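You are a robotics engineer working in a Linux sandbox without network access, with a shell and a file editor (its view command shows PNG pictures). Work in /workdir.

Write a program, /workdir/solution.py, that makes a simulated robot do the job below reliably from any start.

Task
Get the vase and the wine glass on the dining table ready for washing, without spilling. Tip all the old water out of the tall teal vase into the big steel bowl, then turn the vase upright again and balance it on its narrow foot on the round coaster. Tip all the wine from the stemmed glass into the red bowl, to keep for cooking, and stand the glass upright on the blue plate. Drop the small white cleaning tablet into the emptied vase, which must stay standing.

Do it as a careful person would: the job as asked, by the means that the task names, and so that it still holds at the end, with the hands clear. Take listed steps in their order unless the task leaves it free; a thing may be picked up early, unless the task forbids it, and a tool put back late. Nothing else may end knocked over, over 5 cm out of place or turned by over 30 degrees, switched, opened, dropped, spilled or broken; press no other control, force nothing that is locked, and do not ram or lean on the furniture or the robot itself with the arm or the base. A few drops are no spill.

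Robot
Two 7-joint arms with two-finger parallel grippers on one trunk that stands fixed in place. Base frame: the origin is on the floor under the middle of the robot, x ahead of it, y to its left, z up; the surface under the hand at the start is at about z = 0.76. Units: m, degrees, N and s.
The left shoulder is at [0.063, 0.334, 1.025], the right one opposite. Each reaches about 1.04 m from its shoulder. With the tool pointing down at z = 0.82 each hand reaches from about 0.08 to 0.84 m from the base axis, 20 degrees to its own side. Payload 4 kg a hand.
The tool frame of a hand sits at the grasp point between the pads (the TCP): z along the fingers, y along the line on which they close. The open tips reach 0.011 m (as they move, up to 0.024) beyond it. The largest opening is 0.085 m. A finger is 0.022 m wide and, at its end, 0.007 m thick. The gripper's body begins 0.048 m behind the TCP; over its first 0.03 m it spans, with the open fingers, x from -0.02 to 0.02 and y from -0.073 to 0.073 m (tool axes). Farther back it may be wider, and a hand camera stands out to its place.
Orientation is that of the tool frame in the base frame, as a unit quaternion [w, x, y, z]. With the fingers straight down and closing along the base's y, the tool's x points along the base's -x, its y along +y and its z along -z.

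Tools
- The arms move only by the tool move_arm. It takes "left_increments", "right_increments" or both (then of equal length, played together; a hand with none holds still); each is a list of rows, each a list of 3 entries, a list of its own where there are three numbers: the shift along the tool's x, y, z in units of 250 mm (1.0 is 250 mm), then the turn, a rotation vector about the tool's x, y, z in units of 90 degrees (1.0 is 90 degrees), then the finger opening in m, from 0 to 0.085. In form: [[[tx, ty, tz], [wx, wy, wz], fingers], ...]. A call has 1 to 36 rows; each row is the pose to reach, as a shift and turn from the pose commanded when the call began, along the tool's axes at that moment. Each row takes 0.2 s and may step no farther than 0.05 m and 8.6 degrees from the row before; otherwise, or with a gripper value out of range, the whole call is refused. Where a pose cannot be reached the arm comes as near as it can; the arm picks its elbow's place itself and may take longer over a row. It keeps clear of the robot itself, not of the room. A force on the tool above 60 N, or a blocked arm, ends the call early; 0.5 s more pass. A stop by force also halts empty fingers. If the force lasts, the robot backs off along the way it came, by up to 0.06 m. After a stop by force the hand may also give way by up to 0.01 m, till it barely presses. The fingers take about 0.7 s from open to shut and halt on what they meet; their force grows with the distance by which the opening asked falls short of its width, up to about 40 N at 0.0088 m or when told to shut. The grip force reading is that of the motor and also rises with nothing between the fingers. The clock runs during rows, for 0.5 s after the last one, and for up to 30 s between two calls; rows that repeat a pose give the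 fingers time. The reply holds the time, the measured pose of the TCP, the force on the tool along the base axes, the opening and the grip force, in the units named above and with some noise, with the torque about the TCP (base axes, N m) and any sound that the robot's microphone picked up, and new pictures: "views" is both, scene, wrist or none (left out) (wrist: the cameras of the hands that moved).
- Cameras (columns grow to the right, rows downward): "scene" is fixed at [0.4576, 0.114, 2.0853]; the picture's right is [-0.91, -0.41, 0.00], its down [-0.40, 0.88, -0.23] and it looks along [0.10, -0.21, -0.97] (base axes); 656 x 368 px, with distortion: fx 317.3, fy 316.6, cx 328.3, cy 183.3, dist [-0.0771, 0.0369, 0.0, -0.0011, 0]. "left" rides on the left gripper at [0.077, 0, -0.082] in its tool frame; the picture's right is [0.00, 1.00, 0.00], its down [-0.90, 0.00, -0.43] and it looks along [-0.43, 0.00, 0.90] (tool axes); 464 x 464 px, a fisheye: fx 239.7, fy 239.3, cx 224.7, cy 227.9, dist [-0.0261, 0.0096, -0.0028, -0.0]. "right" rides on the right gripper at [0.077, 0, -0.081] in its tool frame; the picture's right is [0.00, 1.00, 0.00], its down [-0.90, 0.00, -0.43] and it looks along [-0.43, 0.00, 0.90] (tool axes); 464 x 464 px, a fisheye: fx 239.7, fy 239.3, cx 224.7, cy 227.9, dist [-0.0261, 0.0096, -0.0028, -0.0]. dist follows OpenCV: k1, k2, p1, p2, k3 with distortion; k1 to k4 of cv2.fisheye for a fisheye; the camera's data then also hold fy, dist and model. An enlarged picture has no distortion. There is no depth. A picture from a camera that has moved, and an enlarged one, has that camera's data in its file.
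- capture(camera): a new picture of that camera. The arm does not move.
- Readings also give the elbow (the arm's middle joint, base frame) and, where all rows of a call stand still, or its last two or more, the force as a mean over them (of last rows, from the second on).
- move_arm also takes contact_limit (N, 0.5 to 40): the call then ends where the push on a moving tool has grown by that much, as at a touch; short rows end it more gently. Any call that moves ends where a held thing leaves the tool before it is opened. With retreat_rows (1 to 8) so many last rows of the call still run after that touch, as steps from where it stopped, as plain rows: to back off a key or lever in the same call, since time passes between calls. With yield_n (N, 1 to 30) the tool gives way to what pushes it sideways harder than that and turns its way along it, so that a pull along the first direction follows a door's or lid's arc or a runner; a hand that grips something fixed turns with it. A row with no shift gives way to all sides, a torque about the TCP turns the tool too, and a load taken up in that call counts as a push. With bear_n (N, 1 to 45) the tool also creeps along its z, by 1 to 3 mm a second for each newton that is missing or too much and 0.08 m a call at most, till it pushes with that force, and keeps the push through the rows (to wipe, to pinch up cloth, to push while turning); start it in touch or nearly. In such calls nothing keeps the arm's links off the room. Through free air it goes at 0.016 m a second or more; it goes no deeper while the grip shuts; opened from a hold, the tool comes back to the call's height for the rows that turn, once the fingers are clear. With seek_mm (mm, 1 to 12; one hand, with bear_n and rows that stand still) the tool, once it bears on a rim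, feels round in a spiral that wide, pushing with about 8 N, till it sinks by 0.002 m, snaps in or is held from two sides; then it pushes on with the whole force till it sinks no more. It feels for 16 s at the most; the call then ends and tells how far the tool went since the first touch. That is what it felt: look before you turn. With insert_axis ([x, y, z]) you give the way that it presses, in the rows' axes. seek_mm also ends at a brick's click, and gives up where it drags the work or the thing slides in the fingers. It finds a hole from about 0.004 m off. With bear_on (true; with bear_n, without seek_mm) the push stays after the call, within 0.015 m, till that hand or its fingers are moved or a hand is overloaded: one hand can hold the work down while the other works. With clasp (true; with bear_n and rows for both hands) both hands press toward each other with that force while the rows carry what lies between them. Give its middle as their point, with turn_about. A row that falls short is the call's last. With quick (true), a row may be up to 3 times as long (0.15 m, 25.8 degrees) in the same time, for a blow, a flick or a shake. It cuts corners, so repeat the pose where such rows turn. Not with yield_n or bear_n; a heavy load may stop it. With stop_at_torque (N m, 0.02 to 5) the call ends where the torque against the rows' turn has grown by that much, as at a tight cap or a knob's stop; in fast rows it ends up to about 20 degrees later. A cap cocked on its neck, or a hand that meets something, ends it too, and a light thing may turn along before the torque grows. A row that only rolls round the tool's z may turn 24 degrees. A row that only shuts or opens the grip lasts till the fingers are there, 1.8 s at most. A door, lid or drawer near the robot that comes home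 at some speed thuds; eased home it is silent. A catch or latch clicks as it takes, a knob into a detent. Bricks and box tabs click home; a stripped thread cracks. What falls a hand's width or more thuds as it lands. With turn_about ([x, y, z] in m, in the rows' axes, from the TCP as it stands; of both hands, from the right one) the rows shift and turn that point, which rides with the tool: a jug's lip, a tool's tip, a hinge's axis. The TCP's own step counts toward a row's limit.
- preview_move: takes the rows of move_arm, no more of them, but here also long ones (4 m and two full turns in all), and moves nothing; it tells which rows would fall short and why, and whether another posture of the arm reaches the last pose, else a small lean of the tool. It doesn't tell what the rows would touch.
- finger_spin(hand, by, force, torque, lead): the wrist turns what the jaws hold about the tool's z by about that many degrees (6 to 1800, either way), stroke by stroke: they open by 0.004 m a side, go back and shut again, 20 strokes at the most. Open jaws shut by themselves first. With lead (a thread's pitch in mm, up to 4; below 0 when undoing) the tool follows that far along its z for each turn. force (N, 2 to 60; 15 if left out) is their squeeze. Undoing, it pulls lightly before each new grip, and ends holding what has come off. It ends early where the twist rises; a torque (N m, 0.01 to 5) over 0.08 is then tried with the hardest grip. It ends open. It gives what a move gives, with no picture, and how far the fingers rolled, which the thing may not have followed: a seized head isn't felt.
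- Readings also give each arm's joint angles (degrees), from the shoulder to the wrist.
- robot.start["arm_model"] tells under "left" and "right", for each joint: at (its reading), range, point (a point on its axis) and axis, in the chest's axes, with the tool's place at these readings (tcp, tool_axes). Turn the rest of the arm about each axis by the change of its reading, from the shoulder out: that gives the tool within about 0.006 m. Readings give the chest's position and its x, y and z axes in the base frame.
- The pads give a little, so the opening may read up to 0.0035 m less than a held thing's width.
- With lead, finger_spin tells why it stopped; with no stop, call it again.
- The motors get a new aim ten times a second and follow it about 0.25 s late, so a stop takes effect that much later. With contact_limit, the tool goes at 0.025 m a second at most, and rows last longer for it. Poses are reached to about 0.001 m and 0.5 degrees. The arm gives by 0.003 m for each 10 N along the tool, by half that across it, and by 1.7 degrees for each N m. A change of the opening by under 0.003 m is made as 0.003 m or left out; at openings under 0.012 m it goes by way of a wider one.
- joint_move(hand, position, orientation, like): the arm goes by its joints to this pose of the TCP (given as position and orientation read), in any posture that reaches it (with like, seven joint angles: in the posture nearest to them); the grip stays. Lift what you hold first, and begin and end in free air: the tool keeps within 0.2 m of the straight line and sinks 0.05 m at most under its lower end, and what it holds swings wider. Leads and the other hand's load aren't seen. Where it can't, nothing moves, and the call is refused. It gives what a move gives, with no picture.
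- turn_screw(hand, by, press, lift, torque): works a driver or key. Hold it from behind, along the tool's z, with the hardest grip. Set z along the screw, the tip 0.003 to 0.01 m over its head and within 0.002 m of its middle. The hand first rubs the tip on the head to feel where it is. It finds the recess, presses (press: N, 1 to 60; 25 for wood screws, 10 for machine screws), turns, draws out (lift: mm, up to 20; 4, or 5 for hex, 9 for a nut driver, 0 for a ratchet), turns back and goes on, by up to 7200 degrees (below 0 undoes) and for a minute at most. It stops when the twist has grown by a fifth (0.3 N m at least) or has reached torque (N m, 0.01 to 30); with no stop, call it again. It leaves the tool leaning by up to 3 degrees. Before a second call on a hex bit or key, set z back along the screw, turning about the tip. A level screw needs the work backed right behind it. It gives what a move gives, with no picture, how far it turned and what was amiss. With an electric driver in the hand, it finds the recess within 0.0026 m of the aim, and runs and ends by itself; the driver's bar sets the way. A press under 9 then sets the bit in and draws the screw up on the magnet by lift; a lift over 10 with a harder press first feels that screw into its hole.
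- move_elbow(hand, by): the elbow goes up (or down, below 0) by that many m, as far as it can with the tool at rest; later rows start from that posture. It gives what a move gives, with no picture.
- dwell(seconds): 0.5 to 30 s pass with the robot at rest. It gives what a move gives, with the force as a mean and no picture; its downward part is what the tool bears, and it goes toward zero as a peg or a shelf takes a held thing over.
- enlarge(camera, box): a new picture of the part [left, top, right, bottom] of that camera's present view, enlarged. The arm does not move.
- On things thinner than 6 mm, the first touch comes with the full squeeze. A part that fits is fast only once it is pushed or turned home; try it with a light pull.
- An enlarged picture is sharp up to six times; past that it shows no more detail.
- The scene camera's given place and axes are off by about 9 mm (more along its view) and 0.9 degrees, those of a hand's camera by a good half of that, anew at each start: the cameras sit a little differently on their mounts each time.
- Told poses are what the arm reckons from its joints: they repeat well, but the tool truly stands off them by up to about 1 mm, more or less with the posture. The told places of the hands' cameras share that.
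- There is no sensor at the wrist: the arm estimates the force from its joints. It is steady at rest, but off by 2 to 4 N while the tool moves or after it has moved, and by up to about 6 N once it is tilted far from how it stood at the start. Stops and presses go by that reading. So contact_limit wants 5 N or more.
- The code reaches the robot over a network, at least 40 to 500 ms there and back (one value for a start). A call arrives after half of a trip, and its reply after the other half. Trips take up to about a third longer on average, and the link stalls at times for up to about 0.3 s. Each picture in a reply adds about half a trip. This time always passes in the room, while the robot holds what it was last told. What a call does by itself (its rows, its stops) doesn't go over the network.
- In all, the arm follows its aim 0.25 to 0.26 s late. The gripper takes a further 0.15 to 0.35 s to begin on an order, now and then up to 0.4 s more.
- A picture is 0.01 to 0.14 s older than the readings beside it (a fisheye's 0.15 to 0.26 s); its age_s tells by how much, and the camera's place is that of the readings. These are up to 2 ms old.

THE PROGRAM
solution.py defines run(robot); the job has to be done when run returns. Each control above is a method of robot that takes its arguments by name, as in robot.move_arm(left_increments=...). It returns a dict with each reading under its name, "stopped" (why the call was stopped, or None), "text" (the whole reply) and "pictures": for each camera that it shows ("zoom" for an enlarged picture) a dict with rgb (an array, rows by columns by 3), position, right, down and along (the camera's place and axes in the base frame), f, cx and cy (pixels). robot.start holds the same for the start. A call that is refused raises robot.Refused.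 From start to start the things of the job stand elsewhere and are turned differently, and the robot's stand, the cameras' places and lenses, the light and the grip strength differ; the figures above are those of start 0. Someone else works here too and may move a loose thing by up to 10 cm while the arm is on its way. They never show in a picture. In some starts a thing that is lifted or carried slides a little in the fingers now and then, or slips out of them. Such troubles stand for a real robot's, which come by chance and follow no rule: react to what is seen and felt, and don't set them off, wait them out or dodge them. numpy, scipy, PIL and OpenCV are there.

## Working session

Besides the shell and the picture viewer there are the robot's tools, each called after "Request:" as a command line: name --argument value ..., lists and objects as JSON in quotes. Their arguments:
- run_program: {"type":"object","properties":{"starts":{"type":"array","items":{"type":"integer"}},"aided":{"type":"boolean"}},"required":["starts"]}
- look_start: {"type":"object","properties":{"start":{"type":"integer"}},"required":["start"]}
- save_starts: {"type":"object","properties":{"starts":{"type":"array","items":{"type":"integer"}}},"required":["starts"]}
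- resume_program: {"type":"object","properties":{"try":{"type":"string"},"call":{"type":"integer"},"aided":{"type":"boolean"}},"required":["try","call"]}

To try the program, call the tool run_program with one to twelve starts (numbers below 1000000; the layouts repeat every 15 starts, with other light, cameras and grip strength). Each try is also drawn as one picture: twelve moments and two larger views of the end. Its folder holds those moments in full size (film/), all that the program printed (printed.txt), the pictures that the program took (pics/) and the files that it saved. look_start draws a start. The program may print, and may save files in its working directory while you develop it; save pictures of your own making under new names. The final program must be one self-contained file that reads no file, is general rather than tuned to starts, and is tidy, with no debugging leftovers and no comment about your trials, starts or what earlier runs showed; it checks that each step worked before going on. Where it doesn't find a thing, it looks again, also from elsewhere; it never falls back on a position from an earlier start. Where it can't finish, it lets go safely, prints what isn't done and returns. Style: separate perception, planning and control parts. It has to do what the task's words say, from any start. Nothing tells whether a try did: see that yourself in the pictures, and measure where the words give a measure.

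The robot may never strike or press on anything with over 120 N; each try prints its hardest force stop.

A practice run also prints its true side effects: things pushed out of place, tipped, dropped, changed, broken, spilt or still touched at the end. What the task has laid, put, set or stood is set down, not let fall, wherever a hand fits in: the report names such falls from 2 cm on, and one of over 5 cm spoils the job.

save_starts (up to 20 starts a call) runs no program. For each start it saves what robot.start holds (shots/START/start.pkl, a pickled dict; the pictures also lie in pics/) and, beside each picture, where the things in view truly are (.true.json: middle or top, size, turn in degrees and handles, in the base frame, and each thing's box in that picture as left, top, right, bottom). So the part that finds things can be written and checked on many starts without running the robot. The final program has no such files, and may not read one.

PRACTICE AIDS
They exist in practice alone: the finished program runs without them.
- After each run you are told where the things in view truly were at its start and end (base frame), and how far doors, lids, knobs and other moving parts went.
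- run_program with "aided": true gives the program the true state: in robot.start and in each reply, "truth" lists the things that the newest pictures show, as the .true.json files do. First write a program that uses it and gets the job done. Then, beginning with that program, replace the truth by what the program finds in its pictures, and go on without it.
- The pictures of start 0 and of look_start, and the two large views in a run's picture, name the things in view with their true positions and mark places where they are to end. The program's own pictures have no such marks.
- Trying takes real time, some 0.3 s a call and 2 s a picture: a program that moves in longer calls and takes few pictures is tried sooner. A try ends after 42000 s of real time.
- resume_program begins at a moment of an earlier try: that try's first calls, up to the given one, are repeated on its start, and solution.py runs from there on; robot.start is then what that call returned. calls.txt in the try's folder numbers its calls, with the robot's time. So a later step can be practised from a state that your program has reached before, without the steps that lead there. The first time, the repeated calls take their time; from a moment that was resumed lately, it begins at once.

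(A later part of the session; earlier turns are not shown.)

View /tmp/m0.png

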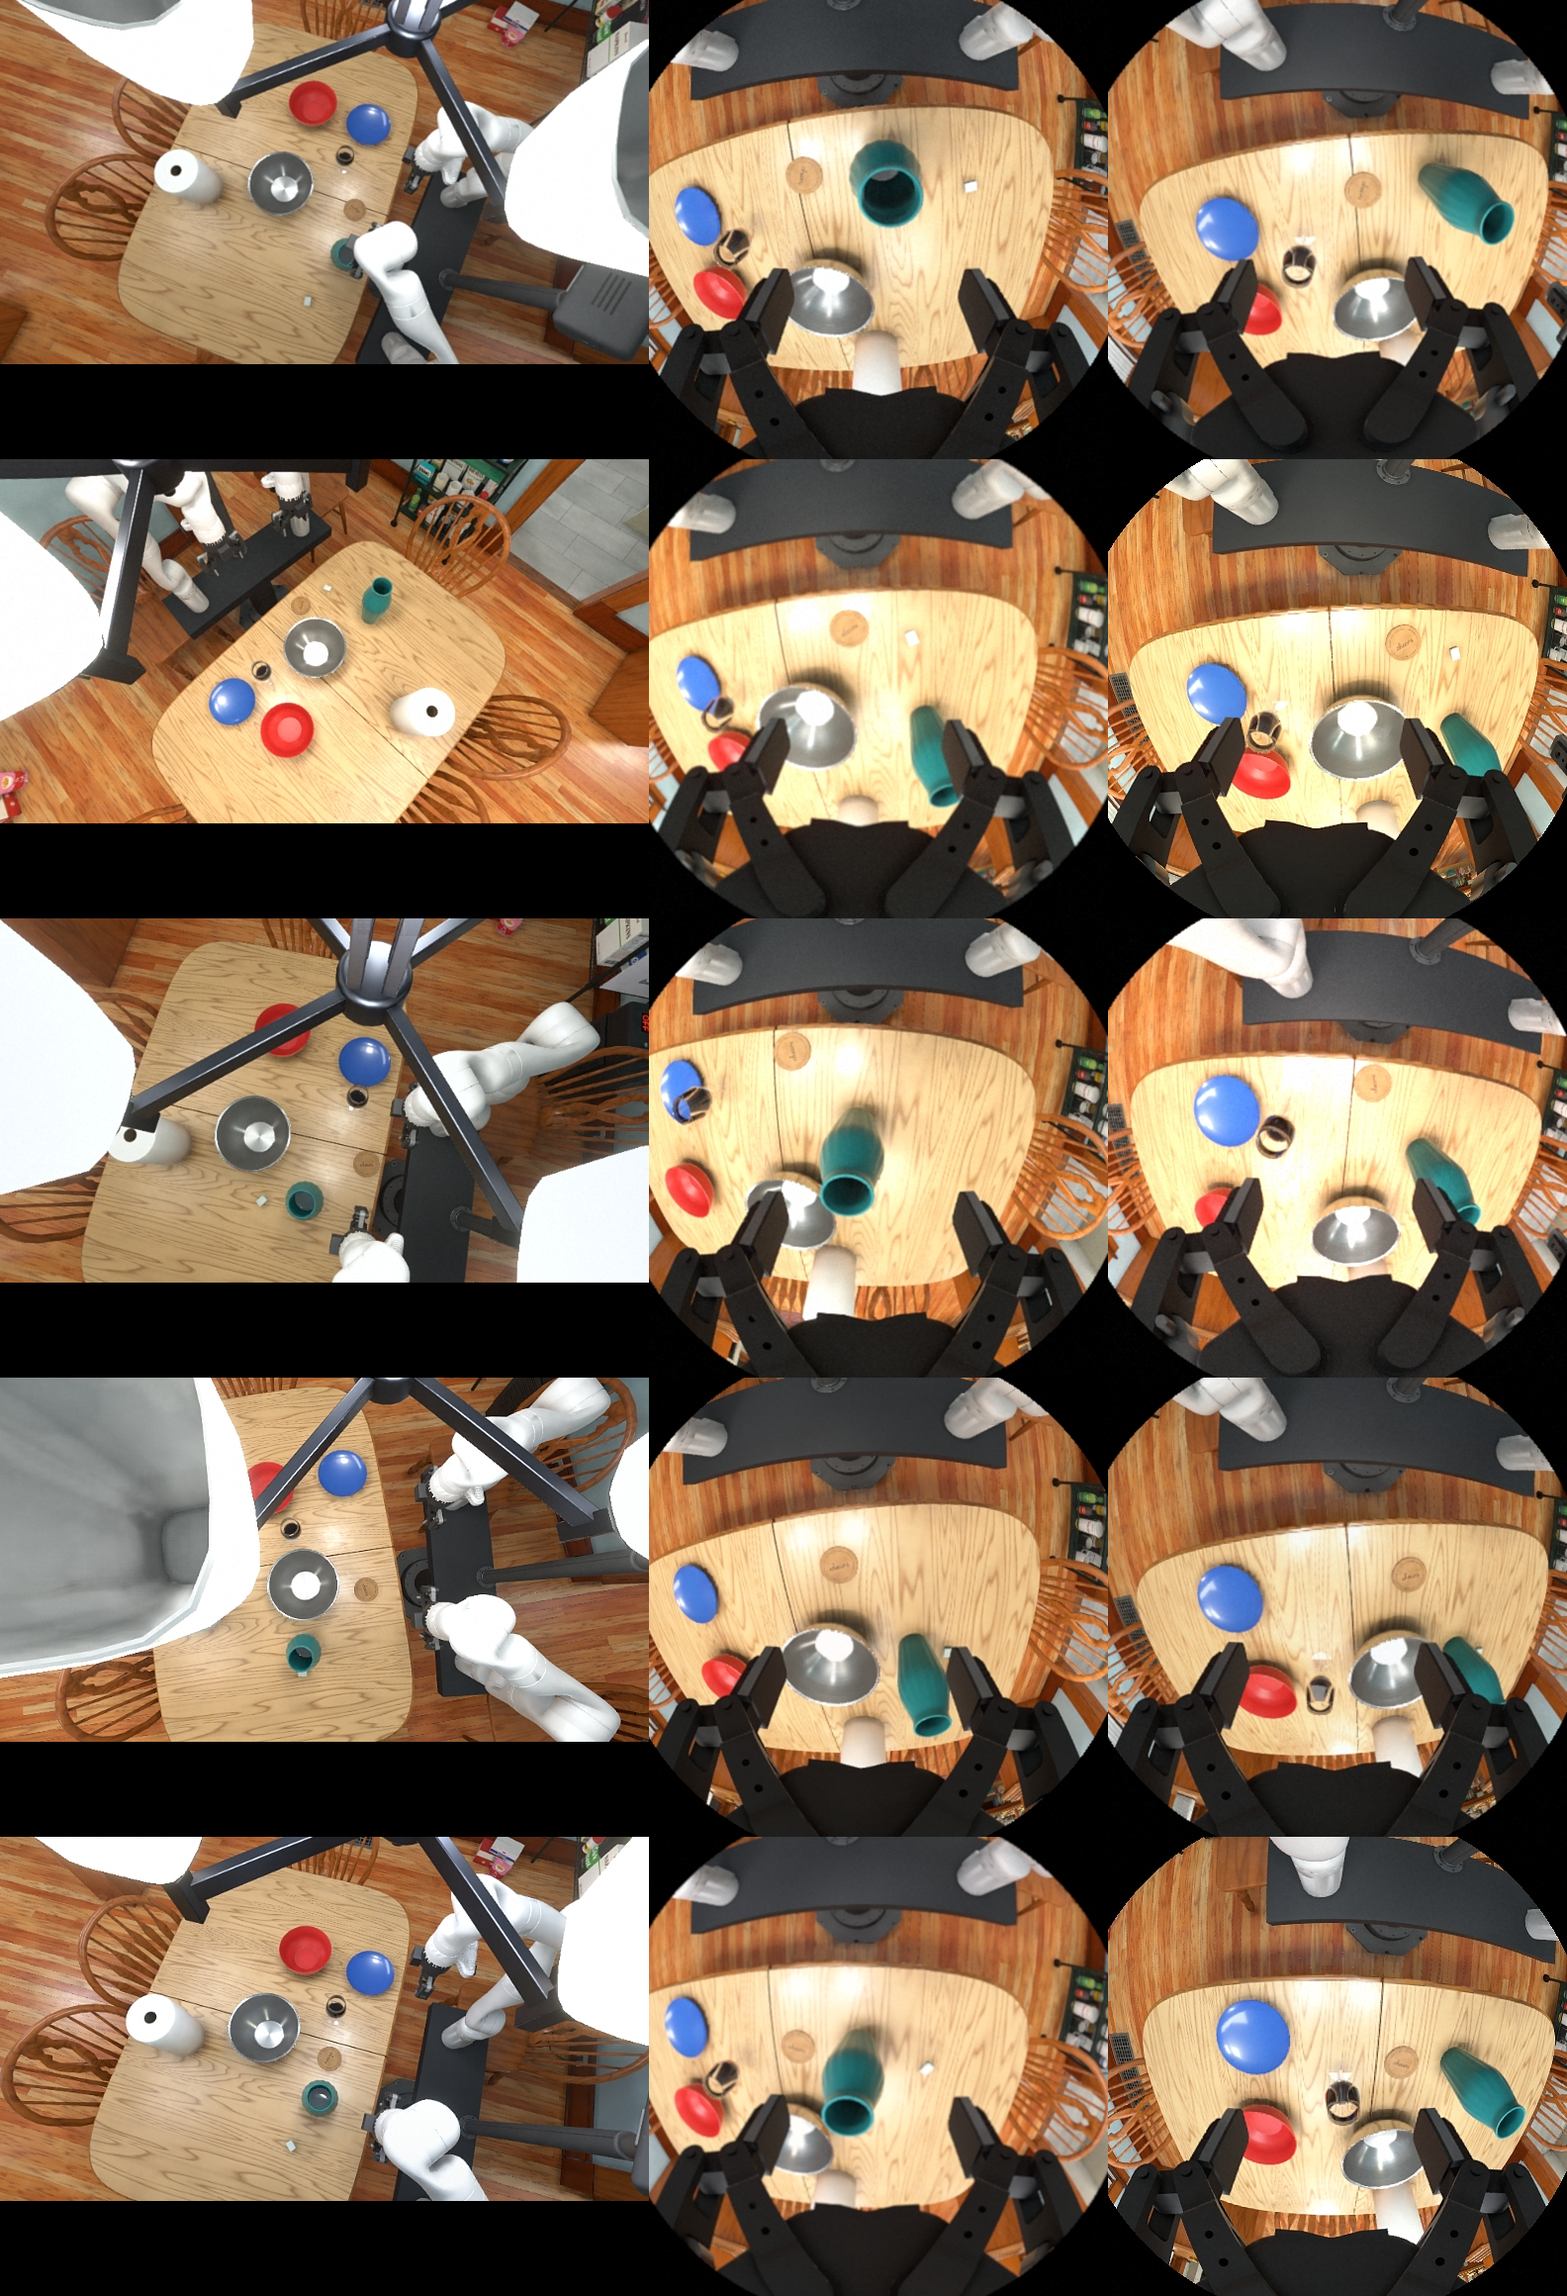

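View /tmp/m10.png

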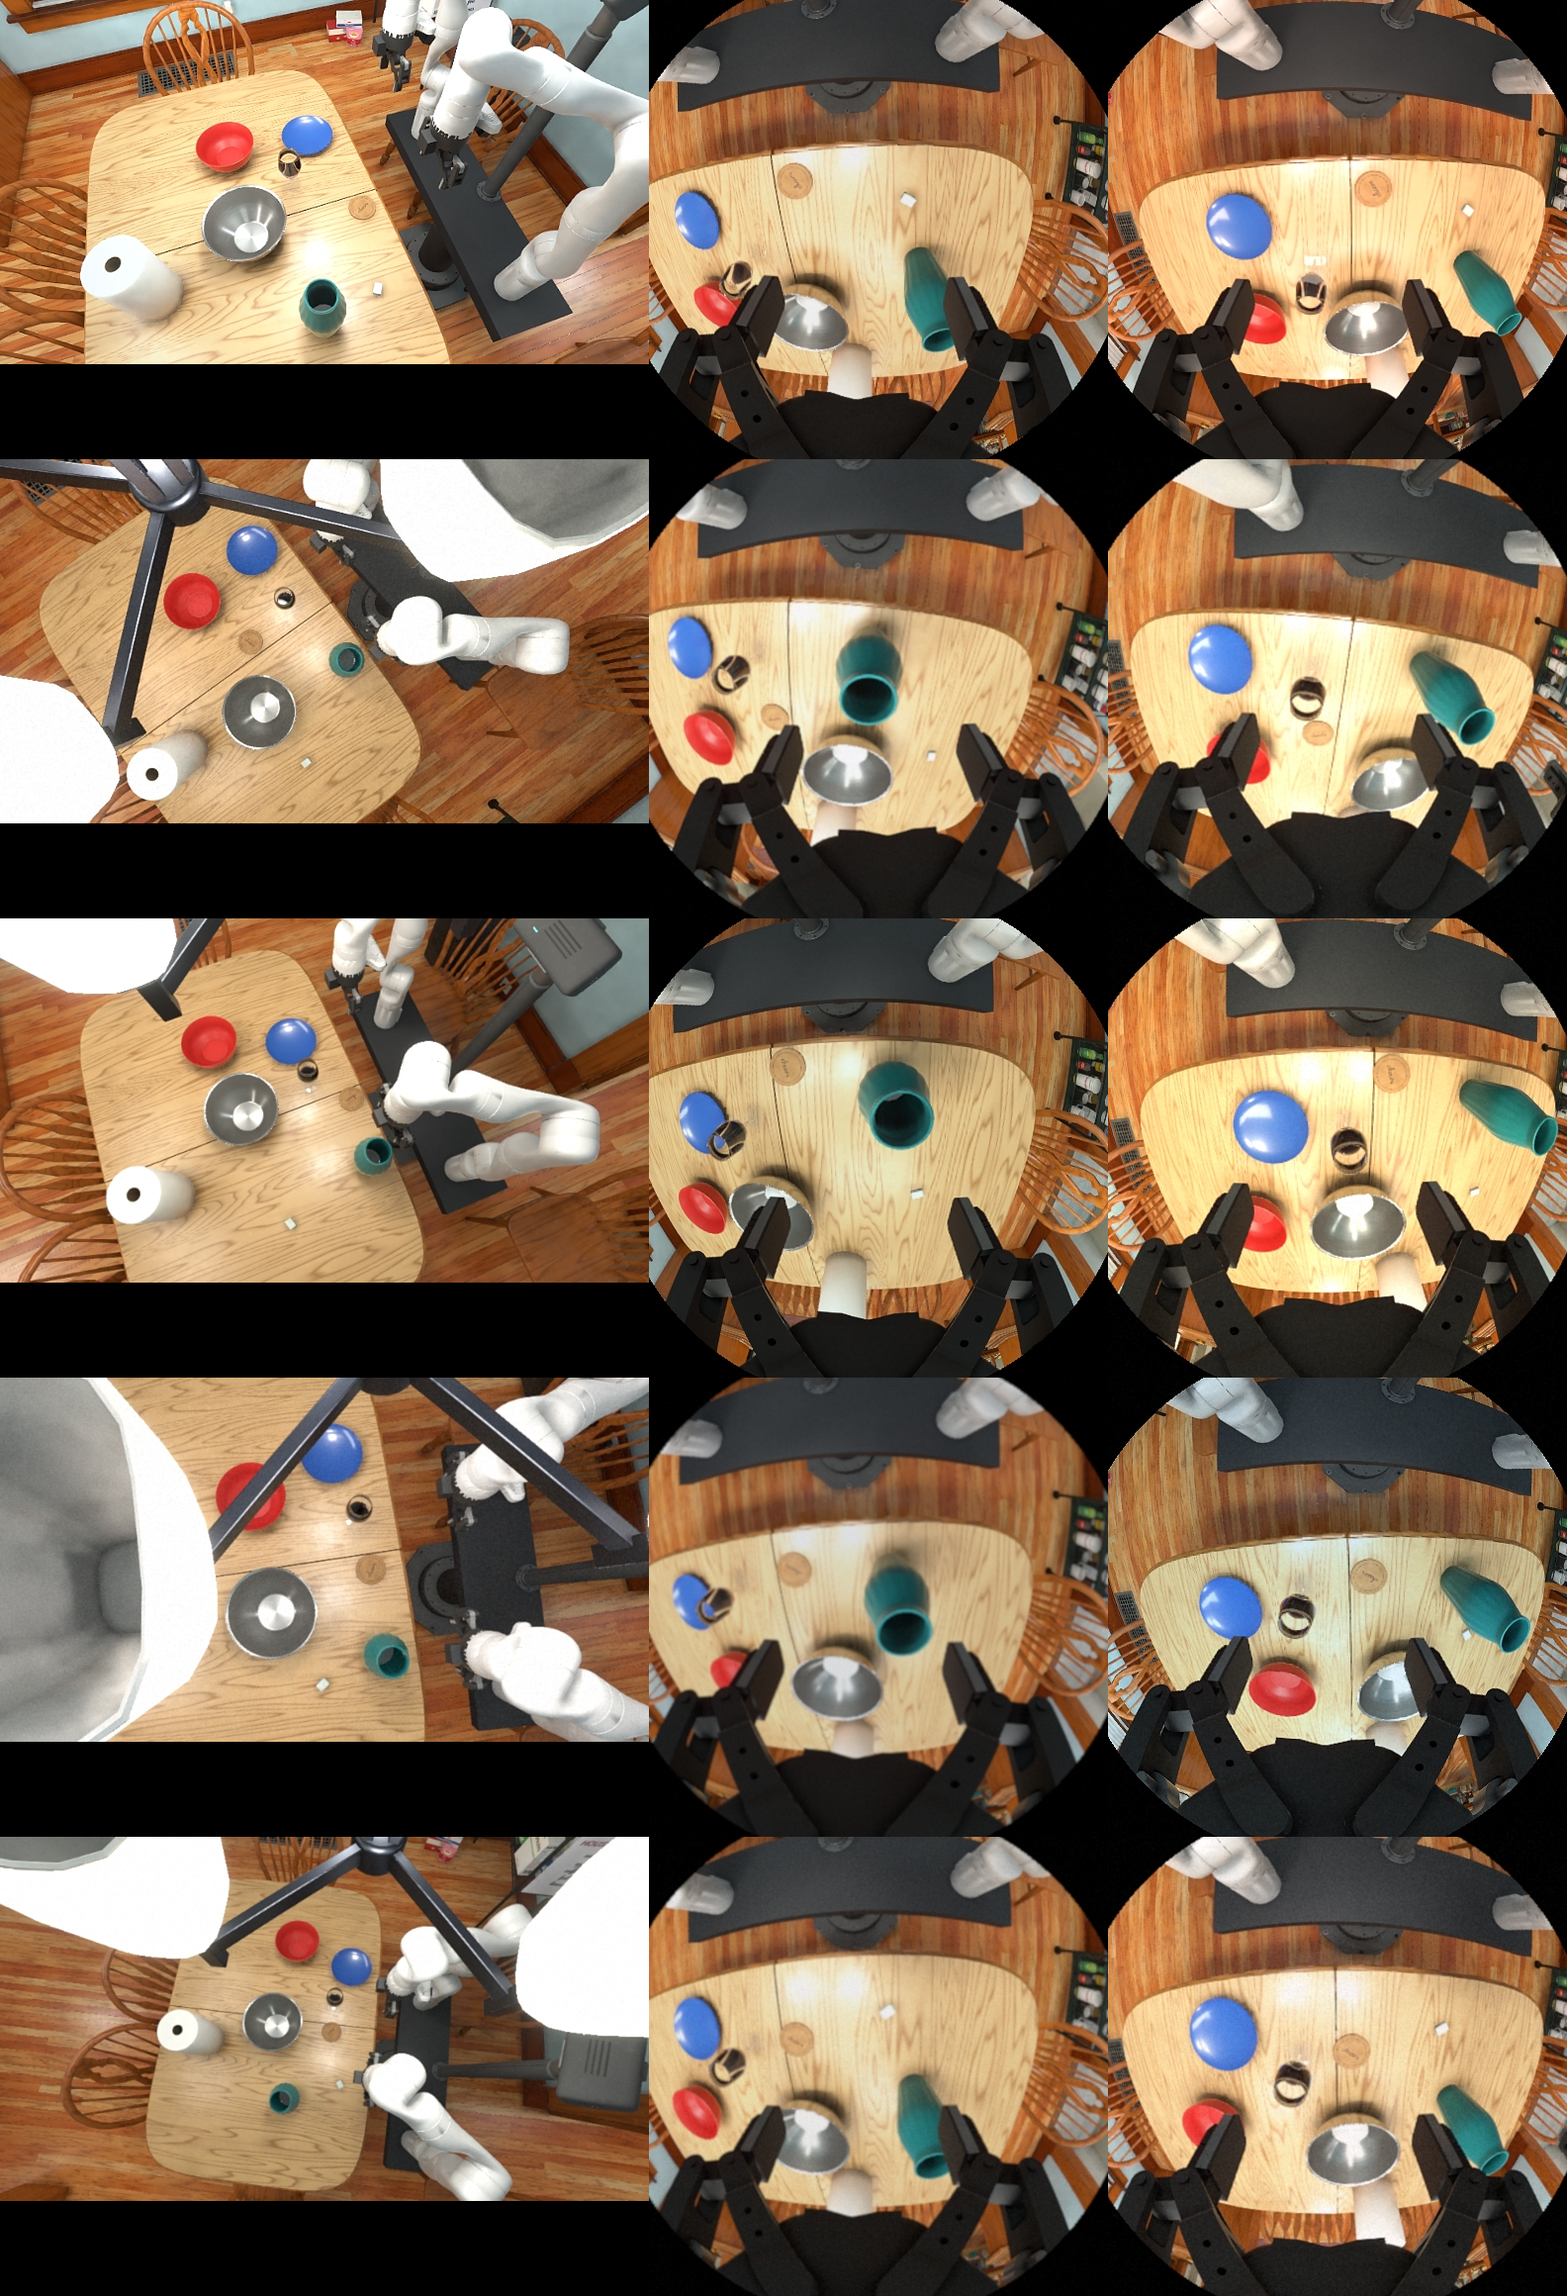

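```bash
mkdir -p /workdir/dev && cd /workdir && cat > dev/base.py <<'EOF'
import numpy as np, cv2, time, pickle, os
from scipy.spatial.transform import Rotation as Rot

UP = np.array([0., 0., 1.])
def quat_to_R(q): return Rot.from_quat([q[1], q[2], q[3], q[0]]).as_matrix()
def R_to_quat(R):
    x, y, z, w = Rot.from_matrix(R).as_quat(); return [float(w), float(x), float(y), float(z)]
def rot(axis, deg):
    a = np.asarray(axis, float); return Rot.from_rotvec(a / np.linalg.norm(a) * np.radians(deg)).as_matrix()
def tool_R(yaw, pitch=0.0):
    y, p = np.radians(yaw), np.radians(pitch)
    z = np.array([np.cos(y) * np.cos(p), np.sin(y) * np.cos(p), -np.sin(p)])
    x = np.array([np.cos(y) * np.sin(p), np.sin(y) * np.sin(p), np.cos(p)])
    return np.column_stack([x, np.cross(z, x), z])

class Bot:
    def __init__(s, robot):
        s.r = robot; s.last = robot.start; s.grip = {h: min(0.085, robot.start[h + '_opening']) for h in ('left', 'right')}
    def pose(s, h): return np.array(s.last[h + '_position']), quat_to_R(s.last[h + '_orientation'])
    def call(s, name, **kw):
        out = getattr(s.r, name)(**kw)
        if 'left_position' in out: s.last = out
        return out
    def rows(s, h, poses, grip=None):
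        p0, R0 = s.pose(h)
        if grip is not None: s.grip[h] = grip
        return [[(R0.T @ (p - p0) / .25).tolist(), (Rot.from_matrix(R0.T @ R).as_rotvec() / (np.pi / 2)).tolist(), s.grip[h]] for p, R in poses]
    def line(s, h, p, R=None, step=.03, deg=6, **kw):
        p0, R0 = s.pose(h); R = R0 if R is None else R; p = np.array(p, float)
        rv = Rot.from_matrix(R0.T @ R).as_rotvec()
        n = int(max(1, np.ceil(np.linalg.norm(p - p0) / step), np.ceil(np.degrees(np.linalg.norm(rv)) / deg)))
        poses = [(p0 + (p - p0) * t, R0 @ Rot.from_rotvec(rv * t).as_matrix()) for t in np.arange(1, n + 1) / n]
        return s.path(h, poses, **kw)
    def path(s, h, poses, grip=None, **kw):
        for i in range(0, len(poses), 36):
            out = s.call('move_arm', **{h + '_increments': s.rows(h, poses[i:i + 36], grip)}, **kw)
            if out['stopped']: print('STOP', out['stopped']); break
        return out
    def show(s, h, tag=''):
        l = s.last
        print(tag, 't', l['time'], *[f"{k}={l[h + '_' + k]}" for k in ('position', 'orientation', 'force', 'wrist_torque', 'opening', 'grasp_force', 'joint angles', 'elbow')])
def truth(out):
    t = out.get('truth'); 
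    if isinstance(t, dict): t = t.get('things', t)
    return {x['name']: x for x in t}
EOF
cat > dev/e1.py <<'EOF'
def run(robot):
    b = Bot(robot)
    print(os.getcwd(), os.listdir('.'), [m for m in dir(robot) if not m.startswith('_')])
    print(str(robot.start['truth'])[:600])
    T = truth(robot.start)
    v = np.array(T['tall vase']['centre']); g = np.array(T['wine glass']['centre'])
    pics = {}
    def snap(h, name):
        o = robot.capture(camera=h); pics[name] = o['pictures'][h]
        return o
    # left: side view of the vase
    R = tool_R(-60, 0); p = np.array([v[0], v[1], 1.25]) - R[:, 2] * 0.15
    print(robot.preview_move(left_increments=b.rows('left', [(p, R)]))['text'])
    o = b.call('joint_move', hand='left', position=p.tolist(), orientation=R_to_quat(R), like=[0,20,0,110,0,-40,0]); print(o['text']); b.show('left')
    o = snap('left', 'v0'); print(o.keys()); print(o['text'])
    for z in (1.02, 0.94, 0.87):
        p[2] = z; b.line('left', p, R); b.show('left'); snap('left', f'v{z}')
        o = robot.enlarge(camera='left', box=[100, 40, 350, 330]); pics[f'vz{z}'] = o['pictures']['zoom']
    print({k: x for k, x in o['pictures']['zoom'].items() if k != 'rgb'}, o['pictures']['zoom']['rgb'].shape)
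    R = tool_R(50, 0); p = np.array([g[0], g[1], 1.15]) - R[:, 2] * 0.10
    o = b.call('joint_move', hand='right', position=p.tolist(), orientation=R_to_quat(R)); b.show('right')
    for z in (0.95, 0.86):
        p[2] = z; b.line('right', p, R); b.show('right'); snap('right', f'g{z}')
        o = robot.enlarge(camera='right', box=[120, 100, 330, 350]); pics[f'gz{z}'] = o['pictures']['zoom']
    snap('scene', 'scene')
    pickle.dump((pics, T), open('e1.pkl', 'wb'))
EOF
cat dev/base.py dev/e1.py > solution.py
```

```text
(no output)
```

Request:
run_program --starts '[10]' --aided true

```text
start 10: the program ran to its end; ended at 35 s after 20 calls; force stops 0; side effects: none; picture: runs/002_start10/film.png
truly, at the start (base frame, m): tall vase middle [0.649, 0.267, 0.905], turned 19.0 degrees; steel mixing bowl middle [0.805, -0.063, 0.822], turned 92.0 degrees; coaster middle [0.416, -0.062, 0.763], turned -146.0 degrees; wine glass middle [0.625, -0.216, 0.855], turned -177.0 degrees; popcorn bowl middle [0.826, -0.413, 0.806], turned 94.0 degrees; waffle plate middle [0.517, -0.423, 0.773], turned 123.0 degrees; dishwasher tablet middle [0.465, 0.221, 0.768], turned -119.0 degrees
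truly, at the end (base frame, m): tall vase middle [0.649, 0.267, 0.905], turned 19.0 degrees; steel mixing bowl middle [0.805, -0.063, 0.822], turned 92.0 degrees; coaster middle [0.416, -0.062, 0.763], turned -146.0 degrees; wine glass middle [0.625, -0.216, 0.855], turned -177.0 degrees; popcorn bowl middle [0.826, -0.413, 0.806], turned 94.0 degrees; waffle plate middle [0.517, -0.423, 0.773], turned 123.0 degrees; dishwasher tablet middle [0.465, 0.221, 0.768], turned -119.0 degrees
ientation: [-0.002, 0.0, 1.0, -0.001]
right_force: [0.8, -0.6, 0.3]
right_wrist_torque: [0.02, 0.13, -0.05]
right_opening: 0.0852
right_grasp_force: 0.2
right_joint angles: [29.7, 3.5, -0.5, 67.0, 0.0, 109.7, 149.8]
right_elbow: [0.085, -0.322, 1.445]
chest position: [-0.0, 0.0, 1.0249]
chest axes: [[1.0, 0.0, 0.0], [0.0, 1.0, 0.0], [0.0, 0.0, 1.0]]
 t 13.9 position=[0.5743, 0.3972, 1.2502] orientation=[0.353, 0.612, -0.352, 0.614] force=[-2.4, -0.8, -1.5] wrist_torque=[-0.45, 0.18, 0.47] opening=0.0852 grasp_force=0.1 joint angles=[-40.3, 29.8, 4.4, 86.8, 94.2, -103.5, -62.7] elbow=[0.2161, 0.4701, 1.39]
dict_keys(['stopped', 'text', 'taken', 'truth', 'pictures'])
taken
 t 16.9 position=[0.5736, 0.3969, 1.0194] orientation=[0.354, 0.612, -0.355, 0.612] force=[-1.9, -0.5, -1.9] wrist_torque=[-0.47, 0.14, 0.44] opening=0.0852 grasp_force=0.2 joint angles=[-39.7, 51.2, 5.3, 97.4, 99.4, -100.3, -30.0] elbow=[0.309, 0.5441, 1.2882]
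 t 19.4 position=[0.5738, 0.3974, 0.9401] orientation=[0.354, 0.612, -0.355, 0.611] force=[-2.3, 0.2, -2.3] wrist_torque=[-0.52, 0.24, 0.41] opening=0.0852 grasp_force=0.0 joint angles=[-40.1, 60.9, 4.8, 95.8, 100.1, -98.7, -22.1] elbow=[0.338, 0.5708, 1.2291]
 t 21.9 position=[0.5736, 0.3969, 0.8706] orientation=[0.352, 0.613, -0.352, 0.613] force=[-2.4, -0.2, -1.5] wrist_torque=[-0.41, 0.13, 0.43] opening=0.0852 grasp_force=0.0 joint angles=[-39.7, 69.8, 5.3, 92.7, 99.4, -98.2, -16.5] elbow=[0.3601, 0.5872, 1.1691]
{'position': array([0.5316, 0.4662, 0.9486]), 'right': array([-0.8637, -0.5039,  0.0029]), 'down': array([-0.2194,  0.3707, -0.9025]), 'along': array([ 0.4537, -0.7801, -0.4308]), 'f': 272.4, 'cx': 231.1, 'cy': 324.1, 'age_s': 0.207} (464, 464, 3)
 t 28.6 position=[0.561, -0.293, 1.1502] orientation=[-0.298, 0.641, 0.298, 0.641] force=[1.3, -1.2, -2.0] wrist_torque=[-0.1, -0.78, 0.11] opening=0.0852 grasp_force=0.1 joint angles=[-54.0, 28.2, -27.4, 118.7, -91.5, 73.7, 145.4] elbow=[0.1712, -0.4919, 1.3969]
 t 31.4 position=[0.5602, -0.2916, 0.9493] orientation=[-0.3, 0.64, 0.3, 0.64] force=[1.5, -1.9, -1.8] wrist_torque=[-0.08, -0.97, 0.03] opening=0.0852 grasp_force=0.0 joint angles=[-21.5, 56.3, 16.5, 122.4, -99.9, 103.0, 175.2] elbow=[0.3849, -0.4639, 1.2569]
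 t 33.8 position=[0.562, -0.2929, 0.9109] orientation=[-0.301, 0.641, 0.299, 0.639] force=[1.7, -1.6, -0.4] wrist_torque=[-0.29, -0.66, 0.1] opening=0.0852 grasp_force=0.0 joint angles=[-11.0, 66.1, 30.6, 120.5, -105.7, 117.4, 175.4] elbow=[0.438, -0.41, 1.193]
```

```bash
cd /workdir && ls runs/002_start10 runs/002_start10/* && head -c 2500 runs/002_start10/printed.txt; cat runs/002_start10/calls.txt | cut -c1-200
```

```text
runs/002_start10/calls.txt
runs/002_start10/e1.pkl
runs/002_start10/film.png
runs/002_start10/printed.txt
runs/002_start10/solution.py

runs/002_start10:
calls.txt
e1.pkl
film
film.png
pics
printed.txt
solution.py

runs/002_start10/film:
00_0s.png
01_14s.png
02_14s.png
03_19s.png
04_19s.png
05_29s.png
06_29s.png
07_34s.png
08_34s.png
09_35s.png
10_35s.png
11_35s.png

runs/002_start10/pics:
000_left.json
000_left.png
000_right.json
000_right.png
000_scene.json
000_scene.png
004_left.json
004_left.png
006_left.json
006_left.png
007_zoom.json
007_zoom.png
010_left.json
010_left.png
011_zoom.json
011_zoom.png
013_left.json
013_left.png
014_zoom.json
014_zoom.png
018_right.json
018_right.png
019_zoom.json
019_zoom.png
022_right.json
022_right.png
023_zoom.json
023_zoom.png
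024_scene.json
024_scene.png
/workdir/runs/002_start10 ['.link', 'solution.py', 'printed.txt', 'pics'] ['Refused', 'start']
[{'name': 'tall vase', 'centre': [0.649, 0.267, 0.905], 'size': [0.119, 0.122, 0.29], 'yaw': 19.0, 'tilt': 0, 'foot_top_z': [0.76, 1.05]}, {'name': 'steel mixing bowl', 'centre': [0.805, -0.063, 0.822], 'size': [0.26, 0.256, 0.125], 'yaw': 92.0, 'tilt': 0, 'foot_top_z': [0.76, 0.885]}, {'name': 'coaster', 'centre': [0.416, -0.062, 0.763], 'size': [0.096, 0.096, 0.007], 'yaw': -146.0, 'tilt': 0, 'foot_top_z': [0.76, 0.767]}, {'name': 'wine glass', 'centre': [0.625, -0.216, 0.855], 'size': [0.078, 0.074, 0.19], 'yaw': -177.0, 'tilt': 0, 'foot_top_z': [0.76, 0.95]}, {'name': 'popcorn bowl', 'cent
every row is in reach
time: 13.9
left_position: [0.5743, 0.3972, 1.2502]
left_orientation: [0.353, 0.612, -0.352, 0.614]
left_force: [-2.4, -0.8, -1.5]
left_wrist_torque: [-0.45, 0.18, 0.47]
left_opening: 0.0852
left_grasp_force: 0.1
left_joint angles: [-40.3, 29.8, 4.4, 86.8, 94.2, -103.5, -62.7]
left_elbow: [0.2161, 0.4701, 1.39]
right_position: [0.3369, -0.1673, 1.2399]
right_orientation: [-0.002, 0.0, 1.0, -0.001]
right_force: [0.8, -0.6, 0.3]
right_wrist_torque: [0.02, 0.13, -0.05]
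right_opening: 0.0852
right_grasp_force: 0.2
right_joint angles: [29.7, 3.5, -0.5, 67.0, 0.0, 109.7, 149.8]
right_elbow: [0.085, -0.322, 1.445]
chest position: [-0.0, 0.0, 1.0249]
chest axes: [[1.0, 0.0, 0.0], [0.0, 1.0, 0.0], [0.0, 0.0, 1.0]]
 t 13.9 position=[0.5743, 0.3972, 1.2502] orientation=[0.353, 0.612, -0.352, 0.614] force=[-2.4, -0.8, -1.5] wrist_torque=[-0.45, 0.18, 0.47] opening=0.0852 grasp_force=0.1 joint angles=[-40.3, 29.8, 4.4, 86.8, 94.2, -103.5, -62.7] elbow=[0.2161, 0.4701, 1.39]
dict_keys(['stopped', 'text', 'taken', 'truth', 'pictures'])
taken
 t 16.9 position=[0.5736, 0.3969, 1.0194] orientation=[0.354, 0.612, -0.355, 0.612] force=[-1.9, -0.5, -1.9] wrist_torque=[-0.47, 0.14, 0.44] opening=0.0852 grasp_force=0.2 joint angles=[-39.7, 51.2, 5.3, 97.4, 99.4, -100.3, -30.0] elbow=[0.309, 0.5441, 1.2882]
 t 19.4 position=[0.5738, 0.3974, 0.9401] orientation=[0.354, 0.612, -0.355, 0.611] force=[-2.3, 0.2, -2.3] wrist_torque=[-0.52, 0.24, 0.41] opening=0.0852 grasp_force=0.0 joint angles=[-40.1, 60.9, 4.8, 95.8, 100.1, -98.7, -22.1] elbow=[0.338, 0.5708, 1.2291]
 t 21.9 position=[0.5736, 0.3969, 0.8706] orientation=[0.352, 0.613, -0.352, 0.613] force=[-2.4, -0.2, -1.5] wrist_torque=[-0.41, 0.13, 0.43] opening=0.0852 grasp_force=0.0 joint angles=[-39.7, 69.8, 5.3, 92.7, 99.4, 1 0.2 s preview_move
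2 13.9 s joint_move
3 14.3 s capture
4 16.9 s move_arm
5 17.3 s capture
6 17.8 s enlarge
7 19.4 s move_arm
8 19.7 s capture
9 20.3 s enlarge
10 21.9 s move_arm
11 22.2 s capture
12 22.8 s enlarge
13 28.6 s joint_move
14 31.4 s move_arm
15 31.7 s capture
16 32.2 s enlarge
17 33.8 s move_arm
18 34.1 s capture
19 34.6 s enlarge
20 35.1 s capture
```

View /workdir/runs/002_start10/film.png

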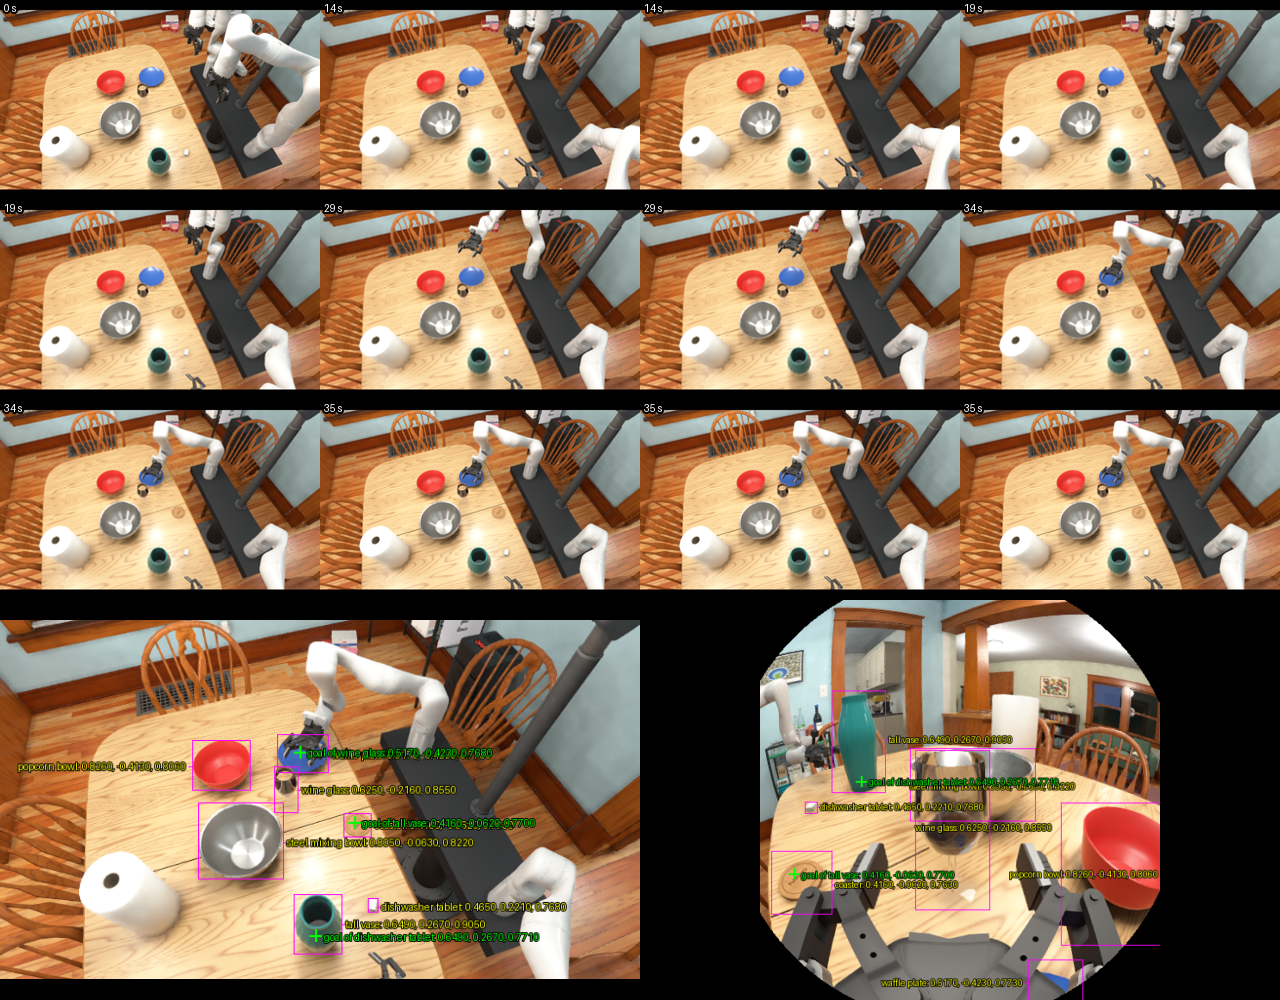

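```bash
cd /workdir && cat > dev/mont.py <<'EOF'
import sys
from PIL import Image, ImageDraw
def mont(files, out, cols=3, size=None):
    ims=[Image.open(f).convert('RGB') for f in files]
    if size: ims=[i.resize((size,int(i.height*size/i.width)),Image.LANCZOS) for i in ims]
    w=max(i.width for i in ims); h=max(i.height for i in ims)
    M=Image.new('RGB',(w*min(cols,len(ims)),h*((len(ims)+cols-1)//cols)))
    for k,(i,f) in enumerate(zip(ims,files)):
        M.paste(i,(w*(k%cols),h*(k//cols))); ImageDraw.Draw(M).text((w*(k%cols)+2,h*(k//cols)+2),'/'.join(f.split('/')[-3::2])[-28:],fill=(255,255,0))
    M.save(out)
if __name__=='__main__':
    mont(sys.argv[4:],sys.argv[1],int(sys.argv[2]),int(sys.argv[3]))
EOF
cd runs/002_start10/pics && python3 /workdir/dev/mont.py /tmp/a.png 4 0 004_left.png 006_left.png 010_left.png 013_left.png 018_right.png 019_zoom.png 022_right.png 023_zoom.png
```

```text
(no output)
```

View /tmp/a.png

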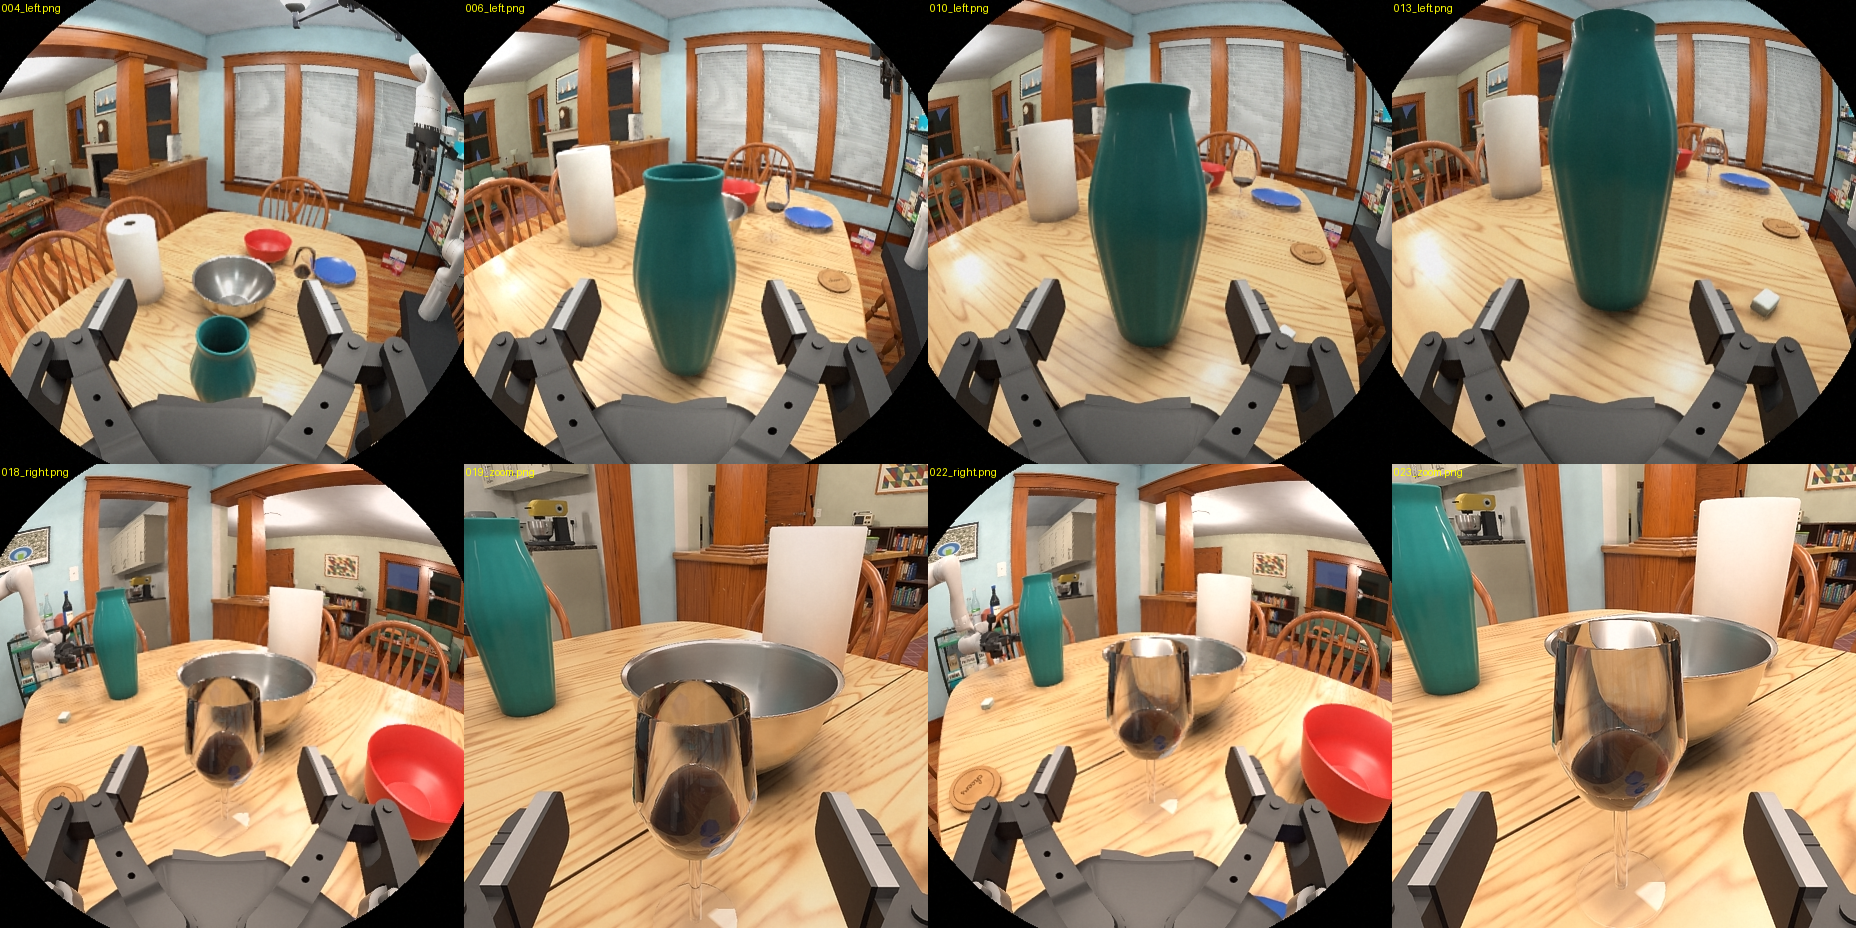

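```bash
cd /workdir && cat > dev/cam.py <<'EOF'
import numpy as np, cv2
def project(pic, P):
    P=np.asarray(P,float); d=P-pic['position']
    x,y,z=d@pic['right'],d@pic['down'],d@pic['along']
    fy=pic.get('fy',pic['f']); k=pic.get('dist')
    if pic.get('model')=='fisheye':
        r=np.hypot(x,y)+1e-12; t=np.arctan2(r,z); t2=t*t
        s=t*(1+t2*(k[0]+t2*(k[1]+t2*(k[2]+t2*k[3]))))/r
        u,v=x*s,y*s
    else:
        u,v=x/z,y/z
        if k is not None:
            r2=u*u+v*v; s=1+r2*(k[0]+r2*(k[1]+r2*k[4]))
            u,v=u*s+2*k[2]*u*v+k[3]*(r2+2*u*u), v*s+k[2]*(r2+2*v*v)+2*k[3]*u*v
    return np.stack([pic['f']*u+pic['cx'],fy*v+pic['cy']],-1)
def rays(pic, uv):
    uv=np.asarray(uv,float)
    u=(uv[...,0]-pic['cx'])/pic['f']; v=(uv[...,1]-pic['cy'])/pic.get('fy',pic['f']); k=pic.get('dist')
    if pic.get('model')=='fisheye':
        rd=np.hypot(u,v)+1e-12; t=rd.copy()
        for _ in range(8):
            t2=t*t; t=rd/(1+t2*(k[0]+t2*(k[1]+t2*(k[2]+t2*k[3]))))
        x,y,z=u/rd*np.sin(t),v/rd*np.sin(t),np.cos(t)
    else:
        x,y,z=u,v,np.ones_like(u)
        if k is not None:
            for _ in range(10):
                r2=x*x+y*y; s=1+r2*(k[0]+r2*(k[1]+r2*k[4]))
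                x,y=(u-2*k[2]*x*y-k[3]*(r2+2*x*x))/s,(v-k[2]*(r2+2*y*y)-2*k[3]*x*y)/s
    d=x[...,None]*pic['right']+y[...,None]*pic['down']+z[...,None]*pic['along']
    return d/np.linalg.norm(d,axis=-1,keepdims=True)
def warp(pic,P):
    m=project(pic,P).astype(np.float32)
    return cv2.remap(pic['rgb'],m[...,0],m[...,1],cv2.INTER_CUBIC)
EOF
cat > /tmp/p.py <<'EOF'
import sys; sys.path.insert(0,'/workdir/dev')
from cam import *
import pickle
pics,T=pickle.load(open('/workdir/runs/002_start10/e1.pkl','rb'))
def rect(pic,c,h,W,res=0.0004):
    d=np.array(c[:2])-pic['position'][:2]; D=np.linalg.norm(d); a0=np.arctan2(d[1],d[0])
    r=np.arange(-W,W,res); z=np.arange(h+0.02,-0.02,-res)
    a=a0-np.arcsin(r/D); L=np.sqrt(D*D-r*r)
    P=np.zeros((len(z),len(r),3)); P[...,0]=pic['position'][0]+L*np.cos(a); P[...,1]=pic['position'][1]+L*np.sin(a); P[...,2]=0.76+z[:,None]
    return warp(pic,P),r,z
outs=[]
for k in ['v1.02','v0.94','v0.87']:
    im,r,z=rect(pics[k],T['tall vase']['centre'],0.29,0.08)
    f=im.astype(float); m=(f[...,1]>f[...,0]*1.25+3)&(f[...,1]>f[...,2]*0.85)
    print(k,pics[k]['position'])
    for zz in np.r_[np.arange(0,0.25,0.02),np.arange(0.25,0.301,0.005)]:
        i=np.argmin(abs(z-zz)); j=np.nonzero(m[i])[0]
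        if len(j): print('%.3f:%.4f(%.4f)'%(zz,(r[j[-1]]-r[j[0]])/2,(r[j[-1]]+r[j[0]])/2),end=' ')
    print()
    outs.append(im)
for k in ['gz0.95','gz0.86']:
    im,r,z=rect(pics[k],T['wine glass']['centre'],0.29,0.06)
    outs.append(im)
for im in outs:
    for zz in np.arange(0,0.3,0.02):
        i=np.argmin(abs(z-zz)); cv2.line(im,(0,i),(25,i),(255,0,255),1); cv2.putText(im,'%.2f'%zz,(0,i-2),0,0.35,(255,0,255))
    w=im.shape[1]//2
    for q in range(-4,5): cv2.line(im,(w+q*25,0),(w+q*25,im.shape[0]),(255,255,0),1) if q in(-4,0,4) else cv2.line(im,(w+q*25,200),(w+q*25,215),(255,255,0),1)
cv2.imwrite('/tmp/a.png',np.hstack(outs)[...,::-1])
EOF
python3 /tmp/p.py
```

```text
v1.02 [0.5322 0.466  1.0983]
0.000:0.0280(-0.0052) 0.020:0.0312(-0.0052) 0.040:0.0330(-0.0042) 0.060:0.0352(-0.0040) 0.080:0.0368(-0.0040) 0.100:0.0388(-0.0048) 0.120:0.0420(-0.0036) 0.140:0.0518(-0.0022) 0.160:0.0542(-0.0030) 0.180:0.0556(-0.0004) 0.200:0.0550(-0.0022) 0.220:0.0500(-0.0028) 0.240:0.0442(-0.0026) 0.250:0.0414(-0.0026) 0.255:0.0400(-0.0024) 0.260:0.0386(-0.0026) 0.265:0.0366(-0.0018) 0.270:0.0356(-0.0020) 0.275:0.0356(-0.0020) 0.280:0.0364(-0.0024) 0.285:0.0382(-0.0026) 0.290:0.0380(-0.0028) 0.295:0.0224(-0.0024) 
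v0.94 [0.5322 0.4665 1.0186]
0.000:0.0314(-0.0046) 0.020:0.0336(-0.0044) 0.040:0.0388(-0.0008) 0.060:0.0402(-0.0002) 0.080:0.0422(0.0002) 0.100:0.0446(0.0006) 0.120:0.0502(-0.0034) 0.140:0.0534(-0.0034) 0.160:0.0552(-0.0032) 0.180:0.0586(-0.0030) 0.200:0.0558(-0.0030) 0.220:0.0500(-0.0032) 0.240:0.0444(-0.0028) 0.250:0.0418(-0.0026) 0.255:0.0402(-0.0026) 0.260:0.0390(-0.0026) 0.265:0.0380(-0.0028) 0.270:0.0372(-0.0032) 0.275:0.0370(-0.0030) 0.280:0.0374(-0.0034) 0.285:0.0378(-0.0030) 0.290:0.0376(-0.0024) 0.295:0.0190(-0.0038) 
v0.87 [0.5316 0.4662 0.9484]
0.000:0.0362(-0.0026) 0.020:0.0414(-0.0038) 0.040:0.0436(-0.0036) 0.060:0.0450(-0.0034) 0.080:0.0472(-0.0032) 0.100:0.0492(-0.0036) 0.120:0.0514(-0.0034) 0.140:0.0536(-0.0032) 0.160:0.0582(-0.0018) 0.180:0.0578(-0.0014) 0.200:0.0562(-0.0026) 0.220:0.0490(-0.0006) 0.240:0.0436(-0.0012) 0.250:0.0406(-0.0010) 0.255:0.0392(-0.0012) 0.260:0.0384(-0.0016) 0.265:0.0376(-0.0020) 0.270:0.0362(-0.0014) 0.275:0.0356(-0.0008) 0.280:0.0356(-0.0012) 0.285:0.0362(-0.0014) 0.290:0.0368(-0.0012) 0.295:0.0366(-0.0018) 0.300:0.0332(-0.0020) 
```

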